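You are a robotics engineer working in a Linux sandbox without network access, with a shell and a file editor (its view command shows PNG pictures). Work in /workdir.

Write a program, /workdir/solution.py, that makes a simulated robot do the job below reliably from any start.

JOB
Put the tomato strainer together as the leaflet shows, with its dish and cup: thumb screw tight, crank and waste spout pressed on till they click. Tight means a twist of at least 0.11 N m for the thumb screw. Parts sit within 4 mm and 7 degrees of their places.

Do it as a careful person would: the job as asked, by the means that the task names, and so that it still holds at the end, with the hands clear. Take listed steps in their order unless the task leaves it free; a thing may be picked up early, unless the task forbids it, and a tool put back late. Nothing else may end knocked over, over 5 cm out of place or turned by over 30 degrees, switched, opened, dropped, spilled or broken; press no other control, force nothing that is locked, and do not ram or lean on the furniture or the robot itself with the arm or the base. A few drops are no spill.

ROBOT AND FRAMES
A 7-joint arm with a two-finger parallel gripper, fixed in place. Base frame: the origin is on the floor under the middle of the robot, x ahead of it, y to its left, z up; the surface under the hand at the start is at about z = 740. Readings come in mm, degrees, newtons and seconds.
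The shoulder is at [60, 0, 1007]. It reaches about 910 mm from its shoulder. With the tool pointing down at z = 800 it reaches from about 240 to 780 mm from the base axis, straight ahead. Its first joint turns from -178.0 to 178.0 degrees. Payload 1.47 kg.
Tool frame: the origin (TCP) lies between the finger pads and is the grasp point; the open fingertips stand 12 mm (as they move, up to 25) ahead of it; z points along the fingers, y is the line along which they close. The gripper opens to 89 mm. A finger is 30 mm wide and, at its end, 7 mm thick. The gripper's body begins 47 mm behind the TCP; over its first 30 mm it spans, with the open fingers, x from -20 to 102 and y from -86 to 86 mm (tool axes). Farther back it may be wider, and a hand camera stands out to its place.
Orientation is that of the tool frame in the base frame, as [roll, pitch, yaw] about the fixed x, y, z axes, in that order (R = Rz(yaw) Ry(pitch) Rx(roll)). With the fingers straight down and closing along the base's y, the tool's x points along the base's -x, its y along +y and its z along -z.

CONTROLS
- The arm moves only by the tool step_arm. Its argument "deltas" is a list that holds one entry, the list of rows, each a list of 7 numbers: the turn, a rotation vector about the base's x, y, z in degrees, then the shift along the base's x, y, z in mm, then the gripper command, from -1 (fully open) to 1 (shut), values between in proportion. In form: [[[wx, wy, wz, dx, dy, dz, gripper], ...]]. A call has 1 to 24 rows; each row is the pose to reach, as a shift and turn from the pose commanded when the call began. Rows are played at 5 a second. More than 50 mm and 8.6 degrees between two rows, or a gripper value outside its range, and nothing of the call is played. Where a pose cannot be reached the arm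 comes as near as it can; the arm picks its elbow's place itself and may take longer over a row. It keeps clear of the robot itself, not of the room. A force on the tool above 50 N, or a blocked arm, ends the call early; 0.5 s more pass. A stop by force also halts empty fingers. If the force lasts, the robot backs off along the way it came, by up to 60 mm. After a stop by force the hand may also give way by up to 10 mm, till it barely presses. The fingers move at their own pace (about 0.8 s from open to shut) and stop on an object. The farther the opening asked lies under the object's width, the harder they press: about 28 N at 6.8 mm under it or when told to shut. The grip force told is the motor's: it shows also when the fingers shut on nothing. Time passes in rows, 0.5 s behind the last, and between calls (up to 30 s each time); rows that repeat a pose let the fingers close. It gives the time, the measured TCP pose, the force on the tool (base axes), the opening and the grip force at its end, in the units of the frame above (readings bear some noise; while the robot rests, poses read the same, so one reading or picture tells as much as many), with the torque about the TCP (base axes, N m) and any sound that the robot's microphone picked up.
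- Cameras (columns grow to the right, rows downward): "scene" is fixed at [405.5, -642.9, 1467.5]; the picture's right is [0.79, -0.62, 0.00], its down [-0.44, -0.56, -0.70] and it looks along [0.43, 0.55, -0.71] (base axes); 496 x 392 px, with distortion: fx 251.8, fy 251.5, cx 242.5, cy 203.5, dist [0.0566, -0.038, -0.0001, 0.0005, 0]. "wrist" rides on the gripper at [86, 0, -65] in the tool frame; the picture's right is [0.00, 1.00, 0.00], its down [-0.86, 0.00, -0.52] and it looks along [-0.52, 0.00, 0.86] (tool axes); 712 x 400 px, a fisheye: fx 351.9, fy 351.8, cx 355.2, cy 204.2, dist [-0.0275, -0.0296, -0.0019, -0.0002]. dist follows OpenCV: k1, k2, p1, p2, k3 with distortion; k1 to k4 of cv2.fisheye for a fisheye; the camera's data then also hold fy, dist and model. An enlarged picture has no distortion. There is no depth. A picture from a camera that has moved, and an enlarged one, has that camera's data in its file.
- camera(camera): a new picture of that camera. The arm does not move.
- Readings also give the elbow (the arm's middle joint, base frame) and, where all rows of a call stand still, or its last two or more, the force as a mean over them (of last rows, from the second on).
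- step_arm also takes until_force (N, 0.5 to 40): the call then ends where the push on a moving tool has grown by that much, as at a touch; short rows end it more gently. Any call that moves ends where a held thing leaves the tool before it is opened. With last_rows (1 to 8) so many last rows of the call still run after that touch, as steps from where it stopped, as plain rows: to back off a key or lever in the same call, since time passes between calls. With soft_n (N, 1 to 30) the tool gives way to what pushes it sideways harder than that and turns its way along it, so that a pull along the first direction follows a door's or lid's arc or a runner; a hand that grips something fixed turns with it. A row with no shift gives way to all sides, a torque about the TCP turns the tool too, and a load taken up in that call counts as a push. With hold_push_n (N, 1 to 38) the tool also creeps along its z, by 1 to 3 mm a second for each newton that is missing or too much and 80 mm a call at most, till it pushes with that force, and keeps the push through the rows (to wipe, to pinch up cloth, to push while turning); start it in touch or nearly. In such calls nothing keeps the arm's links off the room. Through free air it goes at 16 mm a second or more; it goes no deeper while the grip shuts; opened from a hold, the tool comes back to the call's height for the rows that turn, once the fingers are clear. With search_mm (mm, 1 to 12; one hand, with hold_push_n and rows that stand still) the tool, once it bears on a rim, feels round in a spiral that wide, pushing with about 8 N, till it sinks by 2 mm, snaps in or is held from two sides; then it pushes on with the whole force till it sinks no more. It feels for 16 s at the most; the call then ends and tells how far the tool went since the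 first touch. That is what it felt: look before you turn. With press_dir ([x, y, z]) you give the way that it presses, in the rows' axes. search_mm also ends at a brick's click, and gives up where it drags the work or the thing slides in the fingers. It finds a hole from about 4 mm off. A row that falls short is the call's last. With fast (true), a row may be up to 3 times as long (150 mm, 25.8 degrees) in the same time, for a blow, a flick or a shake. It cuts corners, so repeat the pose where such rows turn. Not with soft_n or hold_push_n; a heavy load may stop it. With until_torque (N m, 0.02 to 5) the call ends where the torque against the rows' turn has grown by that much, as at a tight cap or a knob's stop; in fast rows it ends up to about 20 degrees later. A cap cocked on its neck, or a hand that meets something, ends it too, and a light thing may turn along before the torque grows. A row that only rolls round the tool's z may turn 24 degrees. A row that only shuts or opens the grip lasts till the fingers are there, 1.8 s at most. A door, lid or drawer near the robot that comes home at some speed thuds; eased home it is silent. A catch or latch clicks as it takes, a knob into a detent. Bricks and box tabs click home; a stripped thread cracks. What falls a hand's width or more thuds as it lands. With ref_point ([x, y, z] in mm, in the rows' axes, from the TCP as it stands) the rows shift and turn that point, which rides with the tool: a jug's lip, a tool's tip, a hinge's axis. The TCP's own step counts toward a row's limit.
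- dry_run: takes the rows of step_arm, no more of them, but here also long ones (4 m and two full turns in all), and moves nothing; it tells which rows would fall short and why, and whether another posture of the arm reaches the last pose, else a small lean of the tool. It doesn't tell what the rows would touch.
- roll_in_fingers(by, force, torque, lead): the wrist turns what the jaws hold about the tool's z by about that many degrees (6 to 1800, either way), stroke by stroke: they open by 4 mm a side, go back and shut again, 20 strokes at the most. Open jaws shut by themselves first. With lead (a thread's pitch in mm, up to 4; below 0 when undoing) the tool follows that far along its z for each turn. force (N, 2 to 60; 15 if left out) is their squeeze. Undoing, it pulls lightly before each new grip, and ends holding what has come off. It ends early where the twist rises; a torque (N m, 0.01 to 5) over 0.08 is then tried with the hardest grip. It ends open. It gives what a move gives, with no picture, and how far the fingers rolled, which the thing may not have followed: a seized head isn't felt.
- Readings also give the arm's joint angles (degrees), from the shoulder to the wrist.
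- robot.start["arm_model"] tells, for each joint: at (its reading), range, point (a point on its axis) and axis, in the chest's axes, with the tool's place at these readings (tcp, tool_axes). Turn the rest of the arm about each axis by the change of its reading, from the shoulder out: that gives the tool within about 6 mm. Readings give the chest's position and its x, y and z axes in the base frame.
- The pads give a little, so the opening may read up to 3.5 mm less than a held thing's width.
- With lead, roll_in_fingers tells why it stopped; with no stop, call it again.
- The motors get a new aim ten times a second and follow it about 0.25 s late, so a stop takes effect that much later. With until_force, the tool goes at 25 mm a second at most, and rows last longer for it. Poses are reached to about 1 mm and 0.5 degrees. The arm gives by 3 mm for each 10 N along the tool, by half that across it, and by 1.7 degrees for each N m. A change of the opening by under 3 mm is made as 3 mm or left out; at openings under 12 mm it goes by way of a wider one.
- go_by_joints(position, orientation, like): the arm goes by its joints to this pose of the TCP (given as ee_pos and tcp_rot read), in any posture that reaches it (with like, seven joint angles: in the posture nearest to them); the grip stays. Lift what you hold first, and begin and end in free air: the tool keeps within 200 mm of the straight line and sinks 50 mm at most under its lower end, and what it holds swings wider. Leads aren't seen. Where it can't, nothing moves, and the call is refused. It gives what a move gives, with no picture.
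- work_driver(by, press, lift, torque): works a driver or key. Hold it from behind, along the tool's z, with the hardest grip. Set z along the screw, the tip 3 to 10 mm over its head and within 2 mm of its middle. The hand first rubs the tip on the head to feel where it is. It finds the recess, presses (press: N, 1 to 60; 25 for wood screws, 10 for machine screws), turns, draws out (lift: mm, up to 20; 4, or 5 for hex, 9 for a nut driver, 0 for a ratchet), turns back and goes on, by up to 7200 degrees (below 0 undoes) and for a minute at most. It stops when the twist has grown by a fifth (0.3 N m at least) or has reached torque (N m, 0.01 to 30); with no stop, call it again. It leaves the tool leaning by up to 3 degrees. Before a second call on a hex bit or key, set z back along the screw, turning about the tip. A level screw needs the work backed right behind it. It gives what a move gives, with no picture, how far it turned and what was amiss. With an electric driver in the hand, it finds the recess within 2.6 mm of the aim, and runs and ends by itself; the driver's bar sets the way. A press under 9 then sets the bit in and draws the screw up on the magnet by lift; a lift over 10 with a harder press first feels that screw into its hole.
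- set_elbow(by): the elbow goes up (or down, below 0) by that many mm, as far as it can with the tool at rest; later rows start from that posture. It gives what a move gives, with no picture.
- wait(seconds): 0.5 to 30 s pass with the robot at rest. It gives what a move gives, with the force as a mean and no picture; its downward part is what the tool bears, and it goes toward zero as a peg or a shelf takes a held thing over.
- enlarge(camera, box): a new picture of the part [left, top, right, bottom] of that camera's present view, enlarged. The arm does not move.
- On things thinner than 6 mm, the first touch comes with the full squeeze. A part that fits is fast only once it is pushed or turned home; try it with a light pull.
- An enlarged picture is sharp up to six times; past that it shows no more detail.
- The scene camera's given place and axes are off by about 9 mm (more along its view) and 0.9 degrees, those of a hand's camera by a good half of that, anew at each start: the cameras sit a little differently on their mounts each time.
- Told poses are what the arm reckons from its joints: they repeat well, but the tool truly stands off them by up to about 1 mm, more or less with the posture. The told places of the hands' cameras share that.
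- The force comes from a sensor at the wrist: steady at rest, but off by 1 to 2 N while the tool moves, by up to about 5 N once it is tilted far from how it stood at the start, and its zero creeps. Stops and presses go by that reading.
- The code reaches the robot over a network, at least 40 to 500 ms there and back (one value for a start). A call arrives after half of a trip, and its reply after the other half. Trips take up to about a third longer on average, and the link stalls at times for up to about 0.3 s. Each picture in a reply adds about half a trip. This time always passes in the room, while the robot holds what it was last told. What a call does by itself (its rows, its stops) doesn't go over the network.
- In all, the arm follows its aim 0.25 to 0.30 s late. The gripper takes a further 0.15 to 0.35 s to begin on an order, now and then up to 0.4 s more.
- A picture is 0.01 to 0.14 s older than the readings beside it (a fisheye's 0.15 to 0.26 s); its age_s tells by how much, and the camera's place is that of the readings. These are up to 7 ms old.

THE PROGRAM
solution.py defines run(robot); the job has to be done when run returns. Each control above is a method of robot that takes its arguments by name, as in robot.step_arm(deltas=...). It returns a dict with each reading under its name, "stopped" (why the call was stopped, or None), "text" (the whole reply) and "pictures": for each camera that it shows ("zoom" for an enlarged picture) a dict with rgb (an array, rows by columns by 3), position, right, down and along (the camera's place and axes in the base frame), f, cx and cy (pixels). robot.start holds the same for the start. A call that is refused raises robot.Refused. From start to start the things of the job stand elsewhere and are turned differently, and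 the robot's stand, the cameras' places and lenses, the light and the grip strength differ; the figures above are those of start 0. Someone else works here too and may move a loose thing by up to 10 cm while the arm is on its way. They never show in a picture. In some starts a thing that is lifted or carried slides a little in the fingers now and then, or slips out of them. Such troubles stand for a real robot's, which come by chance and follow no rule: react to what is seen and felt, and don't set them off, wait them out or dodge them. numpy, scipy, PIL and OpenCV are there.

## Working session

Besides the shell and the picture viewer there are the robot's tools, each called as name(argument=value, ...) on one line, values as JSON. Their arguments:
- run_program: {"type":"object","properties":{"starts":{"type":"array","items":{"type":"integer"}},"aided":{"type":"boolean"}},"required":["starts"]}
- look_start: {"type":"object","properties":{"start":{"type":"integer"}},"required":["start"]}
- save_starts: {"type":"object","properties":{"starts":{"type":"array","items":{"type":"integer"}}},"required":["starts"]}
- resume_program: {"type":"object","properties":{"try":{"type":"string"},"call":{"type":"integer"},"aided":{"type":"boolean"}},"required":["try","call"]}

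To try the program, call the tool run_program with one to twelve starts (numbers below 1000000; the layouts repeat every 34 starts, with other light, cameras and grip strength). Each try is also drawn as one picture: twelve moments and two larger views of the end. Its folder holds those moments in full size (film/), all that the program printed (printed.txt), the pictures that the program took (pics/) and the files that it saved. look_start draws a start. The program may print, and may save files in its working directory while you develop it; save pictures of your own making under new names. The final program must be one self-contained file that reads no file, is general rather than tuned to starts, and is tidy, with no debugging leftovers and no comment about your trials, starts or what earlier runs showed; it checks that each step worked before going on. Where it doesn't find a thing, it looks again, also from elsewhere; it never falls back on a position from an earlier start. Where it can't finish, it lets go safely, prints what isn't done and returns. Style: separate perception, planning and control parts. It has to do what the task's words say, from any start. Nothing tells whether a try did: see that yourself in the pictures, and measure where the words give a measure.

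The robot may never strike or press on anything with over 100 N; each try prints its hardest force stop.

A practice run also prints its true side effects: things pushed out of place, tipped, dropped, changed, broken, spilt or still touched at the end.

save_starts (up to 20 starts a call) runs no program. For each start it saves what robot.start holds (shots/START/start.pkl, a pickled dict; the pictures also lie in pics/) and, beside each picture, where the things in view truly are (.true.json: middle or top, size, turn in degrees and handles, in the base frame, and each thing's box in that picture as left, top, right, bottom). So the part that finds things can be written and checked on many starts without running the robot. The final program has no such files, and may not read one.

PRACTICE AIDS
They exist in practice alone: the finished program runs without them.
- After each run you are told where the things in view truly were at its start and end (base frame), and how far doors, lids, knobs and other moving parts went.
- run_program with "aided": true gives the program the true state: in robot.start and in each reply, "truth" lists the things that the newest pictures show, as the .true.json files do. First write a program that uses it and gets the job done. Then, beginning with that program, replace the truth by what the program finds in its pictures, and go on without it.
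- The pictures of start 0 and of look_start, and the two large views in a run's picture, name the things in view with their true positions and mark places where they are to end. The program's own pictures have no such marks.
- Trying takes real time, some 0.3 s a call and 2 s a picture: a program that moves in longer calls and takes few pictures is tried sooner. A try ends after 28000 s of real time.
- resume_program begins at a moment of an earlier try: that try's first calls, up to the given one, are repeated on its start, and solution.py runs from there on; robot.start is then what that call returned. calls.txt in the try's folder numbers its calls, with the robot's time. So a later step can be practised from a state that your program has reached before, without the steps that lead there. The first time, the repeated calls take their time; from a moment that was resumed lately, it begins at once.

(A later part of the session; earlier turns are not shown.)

```bash
cd /workdir && cat src/50_hand.py src/60_job.py
```

```text
# =============================================================================
# Control: getting about, and finding things
# =============================================================================

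class Mishap(Exception):
    """Something went wrong that another try may put right."""


class Missing(Mishap):
    """A part isn't where it was thought to be; last is that pose."""

    def __init__(self, what, last):
        super().__init__(what)
        self.last = last


class Slipped(Missing):
    """A part has left the fingers."""


class Lost(Mishap):
    """A part is nowhere to be seen."""


class Hemmed(Mishap):
    """The hand can't get at a point as long as a loose part, other, lies where it does."""

    def __init__(self, other, point):
        super().__init__(f'the {other} is in the way')
        self.other, self.point = other, point


class Scout:
    """Takes the hand about the table, and keeps the room's places true."""
    # Spots to look at, in the stand's frame: those that show the whole table, and more for a search.
    FAR_SIDE, SURVEY = (350, 160, 0), ((480, -20, 0), (240, -60, 0), (10, 40, 0), (-250, -20, 0))
    FARTHER = ((90, -190, 0), (-110, 140, 0), (-400, -140, 0), (550, -190, 0), (280, 120, 0), (-340, 100, 0),
               (670, 20, 0))
    # Views of the stand: a point of it, the distance, the facing and the lean.
    ROUND_STAND = (((-10, 0, 110), 260, 90, 10), ((20, 0, 120), 230, 0, 0), ((90, 0, 30), 400, 0, 31),
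                   ((30, 0, 120), 260, 0, 55), ((50, 0, 110), 250, -90, 0))
    FIXTURES = ('stand', 'leaflet', 'rest', 'block')
    BY_SIZE = ('hopper', 'dish', 'cup', 'auger', 'screen', 'plunger', 'spout', 'crank', 'bushing', 'screw')
    AGREED = 0.47

    def __init__(self, arm, room):
        self.arm, self.room = arm, room
        self.eyes, self.planner = Eyes(arm, room), Planner(room)
        self.chance = np.random.default_rng(0)

    def check_load(self):
        if self.room.load and not self.arm.is_holding:
            name, held = self.room.load
            self.room.load = None
            raise Slipped(f'the {name} slipped out of the fingers', self.arm.tool @ held)

    def go(self, goal):
        """Goes to a tool pose by a clear way; with a load, if it can, by straight lines."""
        arm, room = self.arm, self.room
        if goal is None or best_posture(goal) is None:
            raise Mishap('no pose of the hand is in reach and clear')
        if not room.load and abs(arm.gap - arm.opening) > 4:
            arm.grip(arm.opening)
        manners = (Router.line, Router.curve, Router.swing)[::1 if room.load else -1]
        for strain, manner in product((45, 60, np.inf), manners):
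            legs = Router(room, arm.tool, arm.joints, goal, arm.gap, self.chance).way(manner, strain)
            with suppress(arm.robot.Refused):
                if legs and all(self.go_along(*leg) for leg in legs):
                    return
        raise Mishap('the arm finds no way')

    def go_along(self, poses, joints, by_joints):
        """Goes one leg of a way.  Returns whether the arm has arrived as foreseen."""
        arm, target = self.arm, poses[-1]
        stopped = arm.swing(target, joints) if by_joints else arm.move(*poses)
        self.check_load()
        if stopped:
            raise Mishap(f'the arm was stopped on its way: {stopped}')
        return is_near(arm.tool, target, 6, 4) and np.abs(arm.joints - joints).max() < 30

    def face(self, target, distance, facing=None, lean=31.0, name=None):
        self.go(self.planner.vantage(self.eyes.mount, target, distance, facing, lean, name))

    def overlook(self, spot, distance=460, lean=31.0):
        ahead = heading(self.room.places['stand'][:3, 1] if 'stand' in self.room.places else spot)
        self.face(np.array([*spot[:2], TABLE]), distance, ahead + wrapped(heading(spot) - ahead) / 3, lean)
        return self.eyes.wide()

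    def find_stand(self):
        """The stand's rough place, from a look round."""
        for turn, far in ((0, 600), (-40, 600), (40, 600), (-80, 600), (80, 600), (20, 480), (-20, 480), (0, 720)):
            views = [self.overlook(far * bearing(turn))]
            self.eyes.tone = table_tone(views)
            found = Search('stand', self.eyes.tell_colours(views), {}).candidates(attitudes('stand'))
            if found and found[0][0] > 0.62:
                return found[0][1]
        raise Mishap('the strainer\'s stand is not to be seen')

    def survey(self):
        """Finds the stand, the parts and the things that are in the way."""
        stand = self.room.places['stand'] = self.find_stand()
        views = [self.overlook(apply(stand, self.FAR_SIDE), 560, lean=55)]
        views += [self.overlook(spot) for spot in apply(stand, self.SURVEY)]
        self.eyes.tone = table_tone(views)
        self.spot_all(self.FIXTURES + ('hopper', 'dish', 'cup', 'plunger'), self.eyes.tell_colours(views))
        self.calibrate()
        for view in views:
            view.camera = view.tool @ self.eyes.mount
        self.room.table = table_outline(views)
        self.spot_all(self.FIXTURES[1:] + self.BY_SIZE, views)

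    def spot_all(self, names, views):
        """Notes the rough places of things that lie as they were laid out."""
        for name in names:
            found = Search(name, views, self.room.places).candidates(
                attitudes(name)[:1], lambda point: name in self.FIXTURES or (
                    self.room.is_over('rest', point, 10) if name in CRADLED else self.room.may_lie_at(point)))
            if found and found[0][0] > 0.1:
                self.room.places[name] = found[0][1]
                if name in CRADLED:
                    self.lay_along_rest(name)

    def lay_along_rest(self, name):
        """A cradled part lies along the drying rest, the way round that it goes in."""
        places = self.room.places
        along = places['rest'][:3, 0]
        along = along * np.sign(along @ (places['stand'] @ SEATS[name].home)[:3, 2])
        places[name] = turned(places[name], Z * (heading(along) - heading(places[name][:3, 2])), self.room.centre(name))

    def calibrate(self):
        """Measures the stand's place, and the camera's seat on the hand, from several sides."""
        places, eyes = self.room.places, self.eyes
        for farther in (0, 30, 60):
            stand, views = places['stand'], []
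            for target, distance, facing, lean in self.ROUND_STAND:
                self.face(apply(stand, target), distance + farther, heading(stand[:3, 1]) + facing, lean)
                points = STAND.points if distance > 300 else STAND.points[STAND.points[:, 0] < 100]
                views.append(eyes.close('stand', apply(stand, points)))
            quality, places['stand'], eyes.mount = sight_stand_and_mount(stand, eyes.mount, eyes.tell_colours(views))
            if quality > self.AGREED + 0.13:
                return
        raise Mishap('the pictures of the stand do not agree')

    def stand_from_here(self, near):
        """The stand's pose as this posture of the arm has it, seen round a point."""
        stand = self.room.places['stand']
        points = apply(stand, part_skin('stand'))
        distances = np.linalg.norm(points - near, axis=1)
        view = self.eyes.close('stand', points[distances < distances.min() + 70])
        T = fit_pose(STAND, stand, [view], (0.8, 0.8, 0.8, 0.03, 0.03, 0.05), pose(near), reaches=(2, 1, 0.6))
        return T if agreement(STAND, T, [view]) > 0.55 else stand

    def sees(self, name):
        return self.eyes.sees(apply(self.room.places[name], SHAPES[name].points))

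    def picture_of(self, name, place=None):
        place = self.room.places[name] if place is None else place
        return self.eyes.close(name, apply(place, SHAPES[name].points))

    def inspect(self, name):
        """Measures the place of a loose part that is in view."""
        view = self.picture_of(name)
        quality, T = sight_lying(name, self.room.places[name], [view])
        if quality < self.AGREED + 0.15:
            rough = Search(name, self.eyes.tell_colours([view]), self.room.places).climb(self.room.places[name])[1]
            quality, T = best_first([(quality, T), sight_lying(name, rough, [view])])[0]
        if quality < self.AGREED:
            raise Missing(f'the {name} is not where it was', self.room.places[name])
        self.room.places[name] = T

    def inspect_from(self, tool, name):
        """Measures a loose part from a tool pose, or from another if it is hidden from there."""
        if self.room.hidden_share(name, tool) > Planner.TOO_HIDDEN:
            self.face(self.room.centre(name), 150 + 1.3 * SHAPES[name].radius, lean=0, name=name)
        else:
            self.go(tool)
        self.inspect(name)

    def inspect_load(self):
        """Measures how the part sits in the fingers.  Returns how well the picture agrees, or 0 if it doesn't."""
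        name, held = self.room.load
        view = self.picture_of(name, self.arm.tool @ held)
        self.check_load()
        quality, held = sight_held(name, held, view)
        if quality < self.AGREED:
            return 0.0
        self.room.load = name, held
        return quality

    def search(self, name, last, likely):
        """Looks for a lost part: at some likely poses, then round the last one, then all over the table."""
        room, near = self.room, apply(last, SHAPES[name].centre)
        self.arm.opening = FULL_OPENING
        self.arm.rest(1.5)
        if likely and self.confirm(name, likely[0], likely):
            return
        spots = apply(room.places['stand'], self.SURVEY + self.FARTHER)
        for spot in [near] + sorted(spots, key=lambda spot: norm(near - spot)):
            with suppress(Mishap):
                search = Search(name, self.eyes.tell_colours([self.overlook(spot, 400)]), room.places)
                tried = []
                for score, T in search.candidates(attitudes(name), room.may_lie_at):
                    centre = apply(T, SHAPES[name].centre)
                    if score > 0.15 and len(tried) < 2 and all(norm(centre - other) > 50 for other in tried):
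                        tried.append(centre)
                        if self.confirm(name, T, likely):
                            return
        raise Lost(f'the {name} is not to be seen')

    def confirm(self, name, rough, likely):
        """Looks at a place from three sides, and notes the part's pose if it is there."""
        shape, views = SHAPES[name], []
        centre = apply(rough, shape.centre)
        with self.room.supposing({name: rough}):
            for side in (-90, 0, 90):
                with suppress(Mishap):
                    self.face(centre, 150 + 1.3 * shape.radius, heading(centre) + side, 0)
                    views.append(self.eyes.close(name, apply(rough, shape.points), margin=30))
        if views:
            search = Search(name, self.eyes.tell_colours([view.shrunk(3) for view in views]), self.room.places)
            quality, T = sight_anyhow(name, search.guesses_round(rough, attitudes(name)) + likely, views)
            least_score = -0.1 if MARKS[name][0] in ('pale', 'black') else 0.3
            if quality > self.AGREED + 0.08 and search.score(T) > least_score:
                self.room.places[name] = T
        return name in self.room.places


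# =============================================================================
# Control: handling the parts
# =============================================================================

class Fitter:
    """Takes parts up and fits them."""
    # Sideways shifts (mm) for the tries at a seat.
    NUDGES = ((0, 0), (0, 0), (1.3, 0), (-1.3, 0), (0, 1.3), (0, -1.3))

    def __init__(self, robot):
        self.arm, self.room = Arm(robot), Room()
        self.scout = Scout(self.arm, self.room)
        self.planner = self.scout.planner
        self.grip = None
        self.clicked = set()

    def home(self, name, stand=None):
        """Where a part belongs.  The spout follows the screen, which hangs a little in the barrel."""
        places = self.room.places
        home = places['stand'] @ SEATS[name].home
        if name == 'spout':
            home = places['screen'] @ pose(Z * apply(inverse(places['screen']), home[:3, 3])[2])
        return home if stand is None else stand @ inverse(places['stand']) @ home

    def way_out(self, name):
        return self.room.places['stand'][:3, :3] @ SEATS[name].out

    def offsets(self, name, T):
        """How far a pose stands out of the part's seat, how far to its side, and its tilt from it."""
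        home, out = self.home(name), self.way_out(name)
        shift = apply(T, SEATS[name].borne) - apply(home, SEATS[name].borne)
        tilt = angle_between(T[:3, 2], home[:3, 2])
        if name == 'dish':
            tilt = max(tilt, min(angle_between(T[:3, 0], side * home[:3, 0]) for side in (1, -1)))
        return shift @ out, norm(shift - (shift @ out) * out), tilt

    def is_on_its_way(self, name, T):
        """Whether a part at T is in its seat's mouth, so that it can only move along the way in."""
        out, aside, tilt = self.offsets(name, T)
        return abs(SEATS[name].out[2]) < 0.5 and out < SEATS[name].lead - 8 and aside < 8 and tilt < 12

    def find(self, name, last):
        """Looks for a lost part.  One that was last on its way in may have stayed there, or gone home."""
        out, aside, _ = self.offsets(name, last)
        self.scout.search(name, last, [last, self.home(name)] if aside < 15 and out < SEATS[name].lead + 5 else [])

    def unhindered(self, name, point, plan):
        """What plan finds for the work on a part at that point; None only if no loose part is to blame."""
        found, places = plan(), self.room.places
        if found is None:
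            loose = [other for other in SEATS if other in places and other != name and not self.is_home(other)]
            other = self.planner.hindrance(plan, point, loose)
            if other:
                raise Hemmed(other, point)
        return found

    def plan_grasp(self, name, near):
        """A grip and its tool pose.  Only where nothing else helps may the hand graze what is round it."""
        place, home = self.room.places[name], self.home(name)
        plan = (self.unhindered(name, self.room.centre(name), lambda: self.planner.grasp(name, place, home, near)[1])
                or self.planner.grasp(name, place, home, near, least=-1.5)[1])
        if plan is None:
            raise Missing(f'there is no way to grip the {name}', place)
        return plan

    def choose_grasp(self, name):
        """Looks at a part closely till the grasp planned for it stays the same."""
        self.planner.seat_costs.clear()
        tool = None
        for _ in range(4):
            previous = tool
            grip, tool = self.plan_grasp(name, previous)
            if previous is not None and is_near(tool, previous, 20, 20):
                break
            self.arm.opening = grip.opening
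< truncated lines 303-362 >
...ut))
        tool = self.seating(name)
        if tool is None or not quality or self.grip.makeshift:
            return False
        scout.go(shifted(tool, out * seat.lead + above(out)))
        stand = scout.stand_from_here(apply(self.home(name), seat.borne))
        across_way = axes_from(out, stand[:3, 1])[:, :2]
        for nudge in self.NUDGES:
            for _ in range(3):
                tool = self.seating(name, stand, near=tool)
                if tool is not None:
                    arm.settle(shifted(tool, out * seat.lead))
                    held = self.room.load[1]
                    quality = scout.inspect_load()
                if tool is None or not quality:
                    arm.shift(above(out))
                    return False
                if is_near(held, self.room.load[1], 3, 3):
                    break
            tool = shifted(tool @ held @ inverse(self.room.load[1]), across_way @ nudge)
            if self.push_home(name, tool, seat.lead):
                return True
            met_nothing = (arm.tool - tool)[:3, 3] @ out < 1
            self.back_out(name)
            if met_nothing:
                break
        arm.shift(above(out))
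        return False

    def back_out(self, name):
        """Draws the held part out of its seat's mouth.  After a firm push, that takes more than one move."""
        for _ in range(4):
            self.scout.check_load()
            left = SEATS[name].lead - self.offsets(name, self.arm.tool @ self.room.load[1])[0]
            if left > 1.5:
                self.arm.shift(self.way_out(name) * left, stride=5, until_force=20)

    def push_on(self, name, turn=0.0):
        """Pushes a held part that is on its way in home from where it is, turned about that way."""
        tool = self.seating(name, near=self.arm.tool)
        if tool is None or turn_between(tool, self.arm.tool) > 20:
            return False
        lead = max(self.offsets(name, self.arm.tool @ self.room.load[1])[0], 2)
        return self.push_home(name, turned(tool, self.way_out(name) * turn, self.home(name)[:3, 3]), lead)

    def push_home(self, name, tool, lead):
        """Goes the last lead mm to the tool pose, gently.  Returns whether the part is home, with its click."""
        arm, seat, out = self.arm, SEATS[name], self.way_out(name)
        rows = path_through([arm.tool, shifted(tool, out * lead)], 2, 2)
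        for end, stride in seat.legs[1:]:
            if end < lead:
                rows += path_through([rows[-1], shifted(tool, out * end)], stride)
        self.push(name, rows, until_force=seat.push)
        if (arm.tool - tool)[:3, 3] @ out > (6 if seat.snaps else 2.2):
            return False
        for _ in range(4):
            if self.lacks_click(name) and arm.force @ out < 22:
                self.push(name, path_through([arm.tool, shifted(arm.tool, -out * 3)], 1), until_force=12)
        return not self.lacks_click(name)

    def push(self, name, rows, until_force):
        """Moves the held part, and listens for its click."""
        self.arm.heard = ''
        self.arm.follow(rows, until_force=until_force)
        if self.arm.heard_click:
            self.clicked.add(name)
        self.scout.check_load()

    def lacks_click(self, name):
        return SEATS[name].snaps and name not in self.clicked

    def is_home(self, name):
        """Whether a part is in its seat.  One that has clicked on hangs from what it sits on, and may sag."""
        out, aside, tilt = self.offsets(name, self.room.places[name])
        if name in ('dish', 'cup') and out > 1 and tilt > 2.2:
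            return False  # it stands on one of the ribs round its place
        return np.hypot(max(out, 0) if name == 'screw' else out, aside) < (6 if SEATS[name].snaps else 3) and tilt < 6

    def look_at_seat(self, name, lean):
        """A picture of a part at the stand, taken from the robot's side."""
        distance = 150 + 1.3 * SHAPES[name].radius
        self.scout.face(self.room.centre(name), distance, heading(self.room.places['stand'][:3, 1]), lean)
        return self.scout.picture_of(name)

    def measure(self, name, views):
        """Notes the place of a part at the stand."""
        quality, T = sight_seated(name, self.room.places[name], views)
        if quality > Scout.AGREED:
            self.room.places[name] = T
        return quality > Scout.AGREED

    def is_seated(self, name):
        """Looks at a part from here, if in doubt also from other sides, and tells whether it is in its seat."""
        views = [self.scout.picture_of(name)] if self.scout.sees(name) else []
        seen = False
        for lean in (65, 20, None):
            seen = bool(views) and self.measure(name, views)
            if seen and self.is_home(name):
                return True
            if lean:
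                views.append(self.look_at_seat(name, lean))
        if not seen:
            raise Missing(f'the {name} has not stayed in its place', self.room.places[name])
        return False

    def droop(self):
        return self.offsets('screen', self.room.places['screen'])[2]

    def measure_screen(self):
        self.measure('screen', [self.look_at_seat('screen', lean) for lean in (75, 20)])

    def set_screen(self, name):
        """Puts the screen in, and turns it till it hardly droops: only then does the thumb screw meet its groove."""
        if not self.place(name):
            return False
        if self.droop() > SCREEN_DROOP - 0.1:
            self.measure_screen()
        came_loose = 'screw' in self.room.places and self.is_home('screw')
        for turns in range(5):
            if self.droop() < SCREEN_DROOP and (turns or not came_loose):
                break
            self.take(name)
            self.scout.inspect_load()
            self.push_on(name, SCREEN_TURN)
            self.let_go()
            self.measure_screen()
        return self.is_home(name)

    def tighten_screw(self, name):
        """Screws in the thumb screw that stands in its boss.  Returns whether it is tight."""
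        if not self.place(name):
            return False
        arm, scout, home = self.arm, self.scout, self.home('screw')
        start = self.room.places['screw'][2, 3]
        tool = pose((*home[:2, 3], start + 27 + fingertip(24.5)), tool_axes(heading(home[:3, 3])))
        arm.opening = 40
        scout.go(shifted(tool, Z * 40))
        tool = shifted(tool, (self.home('screw', scout.stand_from_here(home[:3, 3])) - home)[:3, 3] * (1, 1, 0))
        arm.settle(shifted(tool, Z * 25))
        arm.move(tool, stride=3, until_force=4)
        stopped = 'the fingers do not get round it'
        if is_near(arm.tool, tool, 3, 3):
            for degrees in (1440, 1080, 720):
                stopped = arm.roll(degrees, SCREW_TWIST, SCREW_PITCH)
                if stopped:
                    break
        arm.grip(40)
        arm.shift(Z * HOVER)
        self.room.places['screw'] = shifted(home, -Z * SCREW_TRAVEL)
        if not self.measure('screw', [self.look_at_seat('screw', lean) for lean in (75, 40)]):
            raise Missing('the thumb screw is not in its boss', home)
        return 'twist' in (stopped or '') and self.offsets('screw', self.room.places['screw'])[0] < 1.7 - SCREW_TRAVEL

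    def hang_crank(self, name):
        """Sets the crank hanging straight down, by closing the fingers loosely round its handle."""
        arm, home = self.arm, self.home(name)
        if angle_between(self.room.places[name][:3, 0], home[:3, 0]) < 3.5:
            return True
        tool = self.unhindered(name, self.room.centre(name), lambda: self.planner.straightening(home))
        if tool is not None:
            arm.opening = 60
            self.scout.go(shifted(tool, Z * 90))
            arm.move(tool, stride=5, until_force=4)
            if is_near(arm.tool, tool, 4, 4):
                arm.grip(24)
                arm.grip(50)
            arm.shift(Z * 90)
        self.measure(name, [self.look_at_seat(name, 40)])
        return angle_between(self.room.places[name][:3, 0], home[:3, 0]) < 6

    def press_crank(self):
        arm, out, hub = self.arm, self.way_out('crank'), apply(self.home('crank'), Z * 25)
        tool = self.unhindered('crank', hub, lambda: self.planner.pressing(hub, out))
        arm.opening = 0
        self.scout.go(None if tool is None else shifted(tool, Z * HOVER))
        arm.move(tool, stride=6, until_force=4)
        if is_near(arm.tool, tool, 4, 4):
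            arm.shift(-out * 27, stride=1, until_force=4)
            arm.move(tool, stride=4)
        arm.shift(Z * HOVER)

    def turn_spout(self):
        """Turns the spout a little, and the screen with it."""
        self.take('spout')
        self.arm.move(turned(self.arm.tool, self.way_out('spout') * SCREEN_TURN, self.home('spout')[:3, 3]),
                      stride=0.7, until_force=12)
        self.let_go()

    def level_spout(self, name):
        """The screen droops again when the spout is pressed on.  A light push on the crank's hub raises both.

        They stay up if the screen catches on the thumb screw, which depends on how it is turned.
        """
        level = apply(self.room.places['stand'] @ SEATS[name].home, SHAPES[name].centre)
        for turns in range(5):
            if turns:
                self.turn_spout()
            self.press_crank()
            self.measure(name, [self.look_at_seat(name, lean) for lean in (75, 20)])
            if norm(self.room.centre(name) - level) < SPOUT_SAG + 0.2 * turns:
                return True
        return False

    def place(self, name):
        """Gets a part into its seat from wherever it is.  Returns whether it is there."""
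        if not self.room.load:
            if self.is_home(name) and not self.lacks_click(name):
                return True
            if name == 'spout':
                self.measure_screen()
            home = self.home(name)
            self.unhindered(name, home[:3, 3], lambda: self.planner.seating_grip(name, home))
            self.take(name)
        if not self.insert(name):
            self.lay_aside()
            return False
        self.let_go()
        if name == 'crank':
            self.arm.rest(10)
            self.room.places[name] = pose(self.room.places[name][:3, 3], self.home(name)[:3, :3])
        return self.is_seated(name)

    def fit(self, name):
        return {'screen': self.set_screen, 'screw': self.tighten_screw}.get(name, self.place)(name)

    def keep(self, name):
        """Sees to it that a part which was in its seat still is."""
        is_there = (not self.room.load and self.is_home(name) and self.is_seated(name)) or self.fit(name)
        return is_there and (name != 'crank' or self.hang_crank(name))

    def clear_away(self, name):
        """Moves a part out of the way of the work.  Returns whether it is."""
        if not self.room.load:
            self.take(name)
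        self.scout.inspect_load()
        self.lay_aside()
        self.scout.inspect(name)
        return not self.room.is_in_the_way(name)


# =============================================================================
# The job
# =============================================================================

class Job:
    # What has to be in its place for a part to go on.
    BEARERS = {'bushing': ('screen',), 'crank': ('screen', 'bushing'), 'spout': ('screen',), 'plunger': ('hopper',)}

    def __init__(self, robot):
        self.fitter = Fitter(robot)
        self.arm, self.room, self.scout = self.fitter.arm, self.fitter.room, self.fitter.scout
        self.done = []
        self.has_slipped = False

    def persist(self, action, name, tries=8):
        """Does something with a part, trying again after mishaps.  Returns whether it is done."""
        fitter, last, vain_searches = self.fitter, self.room.places['stand'], 0
        for _ in range(tries):
            try:
                if name not in self.room.places and not self.room.load:
                    fitter.find(name, last)
                if action(name):
                    return True
                if action == fitter.fit:
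                    self.look_again_at(self.BEARERS.get(name, ()))
            except (Mishap, self.arm.robot.Refused) as mishap:
                print(f'Trouble with the {name}: {mishap}.')
                self.has_slipped |= isinstance(mishap, Slipped)
                vain_searches += isinstance(mishap, Lost)
                if isinstance(mishap, Missing):
                    self.room.places.pop(name, None)
                    last = mishap.last
                if isinstance(mishap, Hemmed) and action != fitter.clear_away:
                    fitter.planner.kept_free.append(mishap.point)
                    self.persist(fitter.clear_away, mishap.other)
            if vain_searches > 1 or (self.room.load and self.room.load[0] != name):
                break
        return False

    def look_again_at(self, names):
        for name in names:
            if name in self.done and not self.room.load and not self.persist(self.fitter.keep, name):
                self.done.remove(name)

    def work(self):
        """Goes through the leaflet's steps, till one fails that the next depend on."""
        fitter = self.fitter
        finishing = {'crank': fitter.hang_crank, 'spout': fitter.level_spout}
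        self.scout.survey()
        for name in SEATS:
            for other in ('plunger', 'hopper') if name in ('bushing', 'crank') else ():
                if self.room.is_in_the_way(other) and not self.room.load:
                    self.persist(fitter.clear_away, other)
            if self.room.load or not self.persist(fitter.fit, name):
                return
            if name not in finishing or self.persist(finishing[name], name, tries=4):
                self.done.append(name)
                print(f'The {name} is in its place.')
            shaken = ('dish', 'cup', 'crank') if self.has_slipped else ('crank',) if name == 'spout' else ()
            self.has_slipped = False
            self.look_again_at(other for other in shaken if other != name)

    def empty_hand(self):
        if self.room.load:
            self.fitter.lay_aside()

    def withdraw(self):
        """Takes the hand clear; what it still holds is first set down right under it."""
        if self.room.load:
            self.arm.shift(-Z * (self.arm.tool[2, 3] - TABLE), stride=4, until_force=3)
            self.fitter.let_go()
        self.arm.opening = FULL_OPENING
        self.scout.overlook((480, 0), 420)


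def run(robot):
    job = Job(robot)
    for part in (job.work, job.empty_hand, job.withdraw):
        try:
            part()
        except Exception as error:  # whatever has gone wrong, the hand is still to be emptied and taken clear
            print(f'Stopped: {error}.')
    left = [name for name in SEATS if name not in job.done]
    print('Not done: ' + ', '.join(left) + '.' if left else 'The strainer is put together.')
```

```bash
cd /workdir && sed -n 70,140p src/60_job.py
```

```text
        for _ in range(4):
            previous = tool
            grip, tool = self.plan_grasp(name, previous)
            if previous is not None and is_near(tool, previous, 20, 20):
                break
            self.arm.opening = grip.opening
            self.planner.failed_grasps.append(tool)  # it stays on that list if the look fails
            self.scout.inspect_from(grip.drawn_back(tool, HOVER), name)
            self.planner.failed_grasps.pop()
        return grip, tool

    def take(self, name):
        """Grips a part, and lifts it unless it is in its seat's mouth."""
        arm, room = self.arm, self.room
        grip, tool = self.choose_grasp(name)
        arm.opening, close = grip.opening, grip.drawn_back(tool, 8)
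        if not is_near(arm.tool, grip.drawn_back(tool, HOVER), 42, 22):
            self.scout.go(grip.drawn_back(tool, HOVER))
        arm.settle(grip.drawn_back(tool, HOVER - 15))
        arm.follow(path_through([arm.tool, close], 5) + path_through([close, tool], 2), until_force=4)
        if is_near(arm.tool, tool, 3.5, 5):
            arm.grip(grip.squeeze)
        too_wide = 2.5 if room.is_over('rest', room.centre(name), 5) else 6  # the rest's horns are wider than the parts
        if not arm.is_holding or not -6 < arm.gap - grip.width < too_wide:
            arm.grip(grip.opening)
            arm.move(grip.drawn_back(arm.tool, HOVER), stride=20)
            self.planner.failed_grasps.append(tool)
            raise Missing(f'the fingers missed the {name}', room.places[name])
        place = room.places.pop(name)
        room.load = name, shifted(inverse(arm.tool) @ place, -Y * (inverse(arm.tool) @ tool)[1, 3])
        self.grip = grip
        if not self.is_on_its_way(name, place):
            self.clicked.discard(name)
            arm.move(grip.drawn_back(arm.tool, 30 if arm.tool[2, 3] < CRADLE or name not in CRADLED else 45), stride=12)

    def let_go(self):
        """Opens the fingers and takes them away upwards."""
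        name, held = self.room.load
        self.room.places[name], self.room.load = self.arm.tool @ held, None
        self.arm.grip(self.grip.release)
        self.arm.shift(Z * HOVER, stride=15)

    def lay_aside(self):
        """Puts the held part on the table, so that it can be gripped in a better way."""
        name, held = self.room.load
        tool = self.planner.laying(name, held, self.arm.tool[:3, 3], self.home(name), self.grip.opening)
        self.scout.go(None if tool is None else shifted(tool, Z * 40))
        self.arm.move(shifted(tool, Z * 12), stride=4, until_force=3)
        self.arm.move(shifted(tool, -Z * 6), stride=1.2, until_force=2.5)
        self.scout.check_load()
        self.let_go()
        self.room.places[name] = on_table(name, self.room.places[name])

    def seating(self, name, stand=None, near=None):
        return self.planner.seating(name, self.room.load[1], self.home(name, stand), self.grip.release, near,
                                    least=0.3, bend=34)[1]

    def insert(self, name):
        """Brings the held part to its seat and pushes it home.  Returns whether it got there."""
        arm, scout, seat, out = self.arm, self.scout, SEATS[name], self.way_out(name)
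        quality = scout.inspect_load()
        if self.is_on_its_way(name, arm.tool @ self.room.load[1]):
            if self.push_on(name):
                return True
            self.back_out(name)
            arm.shift(above(out))
        tool = self.seating(name)
        if tool is None or not quality or self.grip.makeshift:
            return False
        scout.go(shifted(tool, out * seat.lead + above(out)))
        stand = scout.stand_from_here(apply(self.home(name), seat.borne))
```

```bash
cd /workdir && cat src/35_plan.py src/18_steps.py
```

```text
# =============================================================================
# Planning: where to look from, how to take a part and how to put it down
# =============================================================================

HOVER = 60.0


def cheapest(candidates, surcharge, least=0.0):
    """The best of some (cost, item) pairs, given a surcharge that is slow to reckon and seldom under least."""
    best = np.inf, None
    for cost, item in sorted(candidates, key=itemgetter(0)):
        if cost + least >= best[0]:
            break
        best = min(best, (cost + surcharge(item), item), key=itemgetter(0))
    return best


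def spun(T, direction, count):
    """T turned about its own z in equal steps, from where that direction of it points most nearly down."""
    down = -T[2, :3]
    first = heading(down) - heading(direction) if count > 2 and min(norm(down[:2]), norm(direction[:2])) > 0.2 else 0
    return [T @ pose(axes=rot(Z * (first + step * 360 / count))) for step in range(count)]


def bother(tool, near=None):
    """A first guess at how unhandy a tool pose is; with near, also how far it is from that pose."""
    lean, facing = lean_and_facing(tool)
    cost = 0.15 * norm(lean) + 0.06 * abs(wrapped(facing - heading(tool[:3, 3]))) + (np.inf if norm(lean) > 95 else 0)
    if near is not None:
        cost += 0.6 * turn_between(tool, near) + 0.2 * norm((tool - near)[:2, 3])
    return cost


def comes_from_above(tool):
    return tool[2, 2] < -0.3 and abs(tool[2, 1]) < 0.6


def over_table(tool, opening):
    """How much more room than it needs the hand has over the table."""
    return apply(tool, hand_skin(round(opening)))[:, 2].min() - TABLE - 0.8


def ways_to_lay(name, grip, opening):
    """Costs and poses in which the hand, at that pose in a part's frame, can leave it on or just over the table."""
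    ways = []
    for rank, tilt in enumerate(TILTS[name]):
        spins = spun(resting(name, tilt), grip[:3, 2], 16 if SHAPES[name].round and tilt % 180 else 1)
        for T in spins[:2] + spins[15:]:
            lift = max(0.2 - over_table(T @ grip, opening), 0)
            if comes_from_above(T @ grip) and lift < 10:
                cost = 110 * rank + 0.3 * angle_between((T @ grip)[:3, 2], -Z) + 12 * lift
                ways.append((cost, shifted(T, Z * lift)))
    T = on_table(name, pose(axes=tool_axes(0)) @ inverse(grip))
    return ways or [(400, shifted(T, Z * max(0.2 - over_table(T @ grip, opening), 0)))]


def above(out):
    """From where a part is lined up with its seat to where it arrives: a level way in is begun from above."""
    return Z * 45 * (1 - abs(out[2]))


class Planner:
    """Chooses tool poses that the arm reaches at ease and that keep the hand clear."""
    REGRIP, TOO_HIDDEN = 150.0, 0.6

    def __init__(self, room):
        self.room = room
        self.seat_costs = {}
        self.failed_grasps = []
        self.layings = Counter()
        self.kept_free = []  # points that the hand has to get at, from the robot's side

    def trouble(self, tools, opening, ignore=(), least=1.0, bend=38.0):
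        """What it costs to be at all these tool poses; infinite if one is out of reach or not clear.

        least: the gap that the hand has to keep; bend: how far the elbow has to stay bent.
        """
        strain, gap = 0.0, np.inf
        for tool in tools:
            joints = best_posture(tool) if over_table(tool, opening) > 0 else None
            if joints is None or joints[3] < bend:
                return np.inf
            strain = max(strain, awkwardness(joints)[0] + 60 * is_cramped(joints))
            gap = min(gap, self.room.clearance(tool, opening, joints, ('table', *ignore), loaded=False))
            if gap < least:
                return np.inf
        return 0.6 * strain + 2 * max(7 - gap, 0)

    def vantage(self, mount, target, distance, facing=None, lean=31.0, name=None):
        """A tool pose whose camera looks at the target from about that far, facing and lean; or None.

        name: a part that is to be in plain view.
        """
        facing = heading(target) if facing is None else facing
        wanted = tool_axes(facing, lean)
        others = [tool_axes(facing + turn, tip, towards)
                  for turn in (0, 25, -25, 50, -50, 90, -90, 135, -135)
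                  for tip in (0, 15, 30, 45, 60, 75) for towards in (None, heading(target))]
        candidates = []
        for R, more in product([wanted] + others, (0, 50, 110)):
            ray = R @ mount[:3, :3] @ rot(X * 8)[:, 2]
            tool = pose(target - (distance + more) * ray - R @ mount[:3, 3], R)
            candidates.append((0.5 * turn_between(R, wanted) + 0.25 * more, tool))
        return cheapest(candidates, lambda tool: 0.3 * self.trouble([tool], FULL_OPENING, least=Room.MARGIN + 5)
                        + (200 * self.room.hidden_share(name, tool) if name else 0))[1]

    def seating(self, name, held, home, opening, near=None, **limits):
        """The cost and the tool pose that put a part, held so, at its home."""
        seat, grip = SEATS[name], inverse(held)
        out = self.room.places['stand'][:3, :3] @ seat.out
        tools = [T @ grip for T in spun(home, grip[:3, 2], 2 if name == 'dish' else 24)
                 if name != 'crank' or T[2, 0] < 0.6]  # a crank that points steeply up would stay up
        shifts = (0 * Z, Z * HOVER, out * seat.lead / 2, out * seat.lead + above(out))
        return cheapest([(bother(tool, near), tool) for tool in tools], lambda tool: self.trouble(
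            [shifted(tool, shift) for shift in shifts], opening, (name,), **limits))

    def foreseen_seating(self, name, grip, home):
        """What it costs to seat a part with this grip, with some room for a part that sits a little askew."""
        return (np.inf if grip.makeshift else
                self.seating(name, inverse(grip.tool), home, grip.release, least=2, bend=44)[0])

    def onward(self, name, grip, home):
        if grip not in self.seat_costs:
            self.seat_costs[grip] = self.foreseen_seating(name, grip, home)
        return self.seat_costs[grip]

    def seating_grip(self, name, home):
        """Some grip with which a part can be seated; or None."""
        return next((grip for grip in GRIPS[name] if self.foreseen_seating(name, grip, home) < np.inf), None)

    def straightening(self, home):
        """The tool pose with the open fingers on either side of the hanging crank's handle; or None."""
        out = heading(home[:3, 2])
        tools = [pose(apply(home, (68, 0, 58)), rot(bearing(out) * -roll) @ tool_axes(out + turn, tip, out))
                 @ pose(Z * (6 - fingertip(24)))
                 for turn, tip, roll in product((0, 180), (-30, -15, 0, 15), (0, 10, 20))]
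        return cheapest([(bother(tool), tool) for tool in tools], lambda tool: self.trouble(
            [tool, shifted(tool, Z * 45), shifted(tool, Z * 90)], 60, ('crank',), 5))[1]

    def pressing(self, point, out):
        """The tool pose with the shut fingers hanging before a point that faces out; or None."""
        tools = [pose(point + out * 27, tool_axes(heading(out) + turn, tip, heading(point)))
                 @ pose(Z * (7 - fingertip(0))) for turn, tip in product((0, 90, -90), (0, 20))]
        return cheapest([(bother(tool), tool) for tool in tools], lambda tool: self.trouble(
            [tool, shifted(tool, Z * HOVER), shifted(tool, -out * 27)], 0, ('crank', 'auger'), 4))[1]

    def grasp(self, name, place, home, near=None, regrip=True, least=1.0):
        """The cost and the (grip, tool pose) to take a part for its home, or else to lay it out anew."""
        is_cradled = self.room.is_over('rest', apply(place, SHAPES[name].centre), 5)
        ignore = ('rest',) if is_cradled else ()

        def surcharge(item):
            grip, tool = item
            if self.seat_costs.get(grip) == np.inf and not regrip:
                return np.inf
            way_down = [grip.drawn_back(tool, far) for far in (0, HOVER, 15, 35)]
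            cost = self.trouble(way_down, grip.opening, ignore, least, bend=36)
            if cost == np.inf:
                return cost
            cost += 40 * sum(is_near(tool, failed, 15, 18) for failed in self.failed_grasps)
            cost += 40 * (self.room.hidden_share(name, way_down[1]) > self.TOO_HIDDEN)
            if self.onward(name, grip, home) < np.inf:
                return cost + self.seat_costs[grip]
            ways = ways_to_lay(name, grip.tool, grip.opening) if regrip else []
            return cost + self.REGRIP * (1 + self.layings[name]) + min((way[0] for way in ways), default=np.inf)

        candidates = [(grip, T @ grip.tool) for grip in GRIPS[name]
                      for T in spun(place, grip.approach, {'dish': 2, 'crank': 1}.get(name, 24))]
        with self.room.supposing({name: place}):
            return cheapest([(grip.cost + bother(tool, near) + 90 * abs(tool[2, 1]), (grip, tool))
                             for grip, tool in candidates
                             if comes_from_above(tool) and not (is_cradled and abs(tool[2, 1]) > 0.3)], surcharge)

    def hindrance(self, plan, point, loose):
        """The nearest of the loose parts round a point that have to go before plan finds something; or None."""
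        def is_free_without(others):
            with self.room.supposing(dict.fromkeys(others)):
                return plan() is not None

        distances = {other: norm(self.room.centre(other) - point) for other in loose}
        others = sorted((other for other in loose if distances[other] < 300), key=distances.get)
        if not others or not is_free_without(others):
            return None
        for other in others[::-1]:
            if len(others) > 1 and is_free_without(set(others) - {other}):
                others.remove(other)
        return others[0]

    def room_at(self, name, points, enough):
        """How much room a part at these points leaves to other things, to the work and to the table's edge."""
        room = self.room
        lanes = [np.linalg.norm((points - point * share)[:, :2], axis=1).min() - 110
                 for point in self.kept_free for share in (0.7, 0.85, 1)]
        return min(room.gap(points, ('table', name), enough), room.from_work_space(points) + 10,
                   min(room.from_table_edge(point) for point in points) - 50, *lanes)

    def free_spots(self, name, radius, near):
        """Costs and points of the table with room for a part's radius and for the hand; a few, well apart."""
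        spots, picked = [], []
        for x, y in product(range(0, 900, 25), range(-800, 900, 25)):
            spot, far, wanted = np.array([x, y, TABLE + 8]), np.hypot(x, y), radius + 60
            if 380 < far < 830 and self.room.from_table_edge(spot) > 0:
                free = self.room_at(name, np.array([spot, spot + Z * 60]), wanted)
                if free > radius + 18:
                    spots.append((0.04 * abs(far - 560) + 0.15 * max(far - 720, 0) + 0.1 * norm(spot - near)
                                  + 0.7 * (wanted - free), spot))
        for cost, spot in sorted(spots, key=itemgetter(0)):
            if len(picked) < 8 and all(norm(spot - other) > 90 for _, other in picked):
                picked.append((cost, spot))
        return picked

    def laying(self, name, held, near, home, opening):
        """The tool pose that lays a part, held so, on the table where it is handy; or None."""
        grip, shape, candidates = inverse(held), SHAPES[name], []
        self.layings[name] += 1
        ways = ways_to_lay(name, grip, opening)
        radius = np.linalg.norm((shape.points - shape.centre) @ min(ways, key=itemgetter(0))[1][:2, :3].T, axis=1).max()
        spots = self.free_spots(name, min(radius, 60), near)
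        for (unhandy, way), (cost, spot), yaw in product(ways, spots, range(0, 360, 30)):
            centre = apply(way, shape.centre)
            T = shifted(turned(way, Z * yaw, centre), (spot - centre) * (1, 1, 0))
            candidates.append((cost + unhandy + 3 * bother(T @ grip), T))
        easiest = min(2 * self.REGRIP, *(other.cost + self.onward(name, other, home) for other in GRIPS[name]))

        def surcharge(T):
            if self.room_at(name, apply(T, part_skin(name)), 15) < 15:
                return np.inf
            cost = self.trouble([shifted(T @ grip, Z * lift) for lift in (0, HOVER)], opening, (name,))
            return cost if cost == np.inf else cost + min(self.grasp(name, T, home, regrip=False)[0], 2 * self.REGRIP)

        T = cheapest(candidates, surcharge, least=easiest + 40)[1]
        return None if T is None else T @ grip


# =============================================================================
# Models: how the parts are held, and where they go
# =============================================================================

class Grip:
    """The tool's pose in a part's frame, with the fingers closed on a point of it.

    The fingers close along one direction and reach past the point along another (approach); pitch
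    swings the hand about the first, and the point then lies to the leading corner of the pads, by
    aside at the most.  squeeze is the opening asked for when holding, and slack how much wider than
    the part the fingers come.  A makeshift grip serves only to lay the part out anew.  The hand comes
    and goes upright, or if aslant, along its fingers.
    """
    HALF_PAD = 15.0

    def __init__(self, point, closing, approach, width, reach, pitch, cost, slack,
                 squeeze=0, aside=15, makeshift=False, aslant=False):
        self.approach, self.width, self.squeeze = approach, width, squeeze
        self.makeshift, self.aslant = makeshift, aslant
        self.opening, self.release = width + slack, width + min(slack, 14)
        self.cost = cost + 0.25 * abs(pitch) + 5 * (20 - slack)
        z = rot(closing * pitch) @ approach
        x = np.cross(closing, z)
        aside = np.clip(self.HALF_PAD - 0.7 * reach, 0, aside) * min(abs(pitch) / 30, 1)
        depth = (reach - (self.HALF_PAD - aside) * abs(x @ approach)) / (z @ approach)
        self.tool = pose(point + z * (depth - fingertip(width)) - x * aside * np.sign(x @ approach), axes_from(z, x))

    def drawn_back(self, tool, far):
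        return shifted(tool, far * (-tool[:3, 2] if self.aslant else Z))


def grips(point, closing, approach, width, reach, pitches, costs=(0, 0), **more):
    """Grips for some pitches, with the camera on the one side and on the other."""
    return [Grip(np.array(point, float), side * closing, approach, width, reach, side * pitch, cost, slack, **more)
            for slack in (20, 9) for pitch in pitches for side, cost in zip((1, -1), costs)]


def across(station, width, reach, pitches, costs=(0, 0), **more):
    """Grips across a round part.  A pitch swings the hand to its +z; the first cost is for the camera there."""
    return grips((0, 0, station), Y, -X, width, reach, [-pitch for pitch in pitches], costs, **more)


def from_end(station, end, width, reach, pitches, cost=0, **more):
    """Grips across a round part from its +z or -z end."""
    return grips((0, 0, station), Y, -end * Z, width, reach, pitches, (cost, cost), **more)


def last_resort(width, *points, turns=(90,)):
    """Shallow grips from many sides, round axes along z through the points, for a part that lies in a corner."""
    return [grip for point, turn in product(points, turns) for approach in (bearing(turn + 90), Z, -Z)
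            for grip in grips(point, bearing(turn), approach, width, 4.5, (0, 20, -20, 40, -40), (60, 60),
                              squeeze=width - 5, makeshift=True, aslant=True)]


GRIPS = {
    'dish': (grips((0, 52, 32), Y, -Z, 3.8, 14, (0, 20, -20, 40, -40))
             + grips((43, 0, 32), X, -Z, 3.8, 14, (0, 20, -20, 40, -40), (5, 5))),
    'cup': (from_end(47, 1, 55, 18, (0, 20, 40, 55)) + across(30, 53, 14, (0, 30, -30, -50), (40, 40))
            + from_end(10, -1, 51, 10, (30, 50), 40)),
    'auger': (across(170, 30, 12, (0, 20, 35), (0, 60)) + across(170, 30, 12, (-25, 50), (50, 70))
              + across(95, 37, 12, (0, 30, -30), makeshift=True)
              + across(25, 10, 6, (0, -30), (60, 60), makeshift=True)),
    'screen': (across(62, 38, 10, (0, 20, 35), (0, 60)) + across(80, 34, 10, (0, 45, 60, -30), (50, 70))
               + across(15, 49.5, 10, (0, -30, -50), makeshift=True) + last_resort(26, Z * 102)),
    'screw': (across(31, 24.5, 10, (45, 30, 22, 15), (70, 0))
              + across(31, 24.5, 10, (0, -12, -22, -32, -45, -60), (20, 0))
              + grips((0, 0, 19), Z, -X, 38, 10, (0, 22, -22, 30, -30, 40, -40), makeshift=True)
              + across(3, 5.6, 6, (0, -20, -35), (30, 30), makeshift=True)
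              + [grip for z in (20, 31, 42) for grip in across(z, 24.5, 9, (0, 7, -7), (60, 60), makeshift=True)]
              + from_end(28, -1, 24.5, 8, (55, 62), aside=7, makeshift=True) + last_resort(24.5, Z * 31)),
    'bushing': (across(27.5, 31, 4.5, (0,), (0, 60), squeeze=28.5)
                + from_end(16, 1, 31, 5.5, (60, 45, 30), 30, squeeze=28.5)
                + across(15, 31, 9, (0, 30, -30, -45, -60), squeeze=27, makeshift=True)
                + from_end(12, -1, 31, 7.5, (0, 30, 45, 55, 62), squeeze=27, aside=7, makeshift=True)
                + from_end(17, 1, 31, 12, (0, 30, 45), squeeze=27, makeshift=True) + last_resort(32, Z * 15)),
    'crank': (grips((35, 0, 21.6), Z, -Y, 6.7, 6.5, (0, 12, -12, 25, -25, 40, -40), (0, 25))
              + grips((68, 0, 48), X, -Y, 22, 7, (0, 30, -30), makeshift=True)
              + grips((0, 0, 1), X, -Y, 22, 7, (0,), (30, 30), makeshift=True)
              + grips((35, 0, 21.6), -Z, Y, 6.7, 6.5, (0, 12, -12, 25, -25, 40, -40), (0, 25))
              + grips((68, 0, 48), X, Y, 22, 7, (0, 30, -30), makeshift=True)
              + grips((0, 0, 1), X, Y, 22, 7, (0,), (30, 30), makeshift=True)
              + last_resort(22, (68, 0, 58), Z * 8, turns=range(0, 360, 30))),
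    'spout': (across(27, 36, 6, (0,), (0, 30)) + across(30, 36, 12, (25, 45, 60, -25, -45, -60), (10, 30))
              + last_resort(36, Z * 8, Z * 42)),
    'hopper': (grips((56, 0, 80), X, -Z, 5, 10, (0, 20, -20, 35, -35, 50, -50))
               + across(8, 48, 12, (0, -12), makeshift=True) + across(4.5, 48, 14, (-25,), makeshift=True)
               + from_end(8, -1, 36, 6, (0,), makeshift=True)),
    'plunger': (from_end(120, 1, 31.5, 12, (0, 20, 35, 50)) + across(120, 31.5, 11, (30, 0, -30), (20, 20))
                + across(70, 22, 8, (0, 30, -30, 50, -50), makeshift=True)
                + last_resort(27, Z * 8) + last_resort(31.5, Z * 121)),
}


class Seat:
    """A part's place in the stand's frame, and the way there.

    out: the direction from which it comes; legs: (distance from its place, mm a row), the first
    being where it is still free; push: the force (N) at which it is taken to have met something;
    borne: where along its z the seat bears it.
    """

    def __init__(self, home, out, legs, push, borne=15.0, snaps=False):
        self.home, self.out, self.legs, self.push, self.snaps = home, out, legs, push, snaps
        self.lead, self.borne = legs[0][0], Z * borne


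def on_axis(x, direction):
    return pose((x, 0, AXIS_HEIGHT), axes_from(direction, -Z))


# In the leaflet's order.
SEATS = {
    'dish': Seat(pose((124, 0, 14)), Z, ((45, 0), (10, 4), (-3, 1.5)), 4),
    'cup': Seat(pose((212, 0, 14)), Z, ((50, 0), (12, 4), (-3, 1.5)), 4),
    'auger': Seat(on_axis(-72, X), X, ((160, 0), (90, 5), (70, 2), (8, 5), (-4, 1.2)), 12, borne=110),
    'screen': Seat(on_axis(50, X), X, ((118, 0), (32, 5), (15, 1.2), (-5, 1.2)), 12),
    'screw': Seat(pose((BOSS_X, 0, BOSS_TOP - 10)), Z, ((45, 0), (15, 4), (-2, 0.8)), 8),
    'bushing': Seat(on_axis(-31, -X), -X, ((48, 0), (32, 1.5), (12, 3), (-3, 1)), 9),
    'crank': Seat(on_axis(-53, -X), -X, ((27, 0), (13, 1.5), (5, 2), (-4, 1)), 9, snaps=True),
    'spout': Seat(on_axis(149, X), X, ((22, 0), (-4, 1.2)), 12, snaps=True),
    'hopper': Seat(pose((0, 0, THROAT_TOP - 15)), Z, ((45, 0), (20, 4), (-3, 1.2)), 6),
    'plunger': Seat(pose((0, 0, THROAT_TOP - 17)), Z, ((115, 0), (34, 5), (20, 1.5), (7, 3), (-3, 1.2)), 5, borne=40),
}
SCREW_TRAVEL, SCREW_PITCH, SCREW_TWIST = 6.0, 1.0, 0.2
SCREEN_DROOP, SCREEN_TURN, SPOUT_SAG = 2.5, 12.0, 3.0
```

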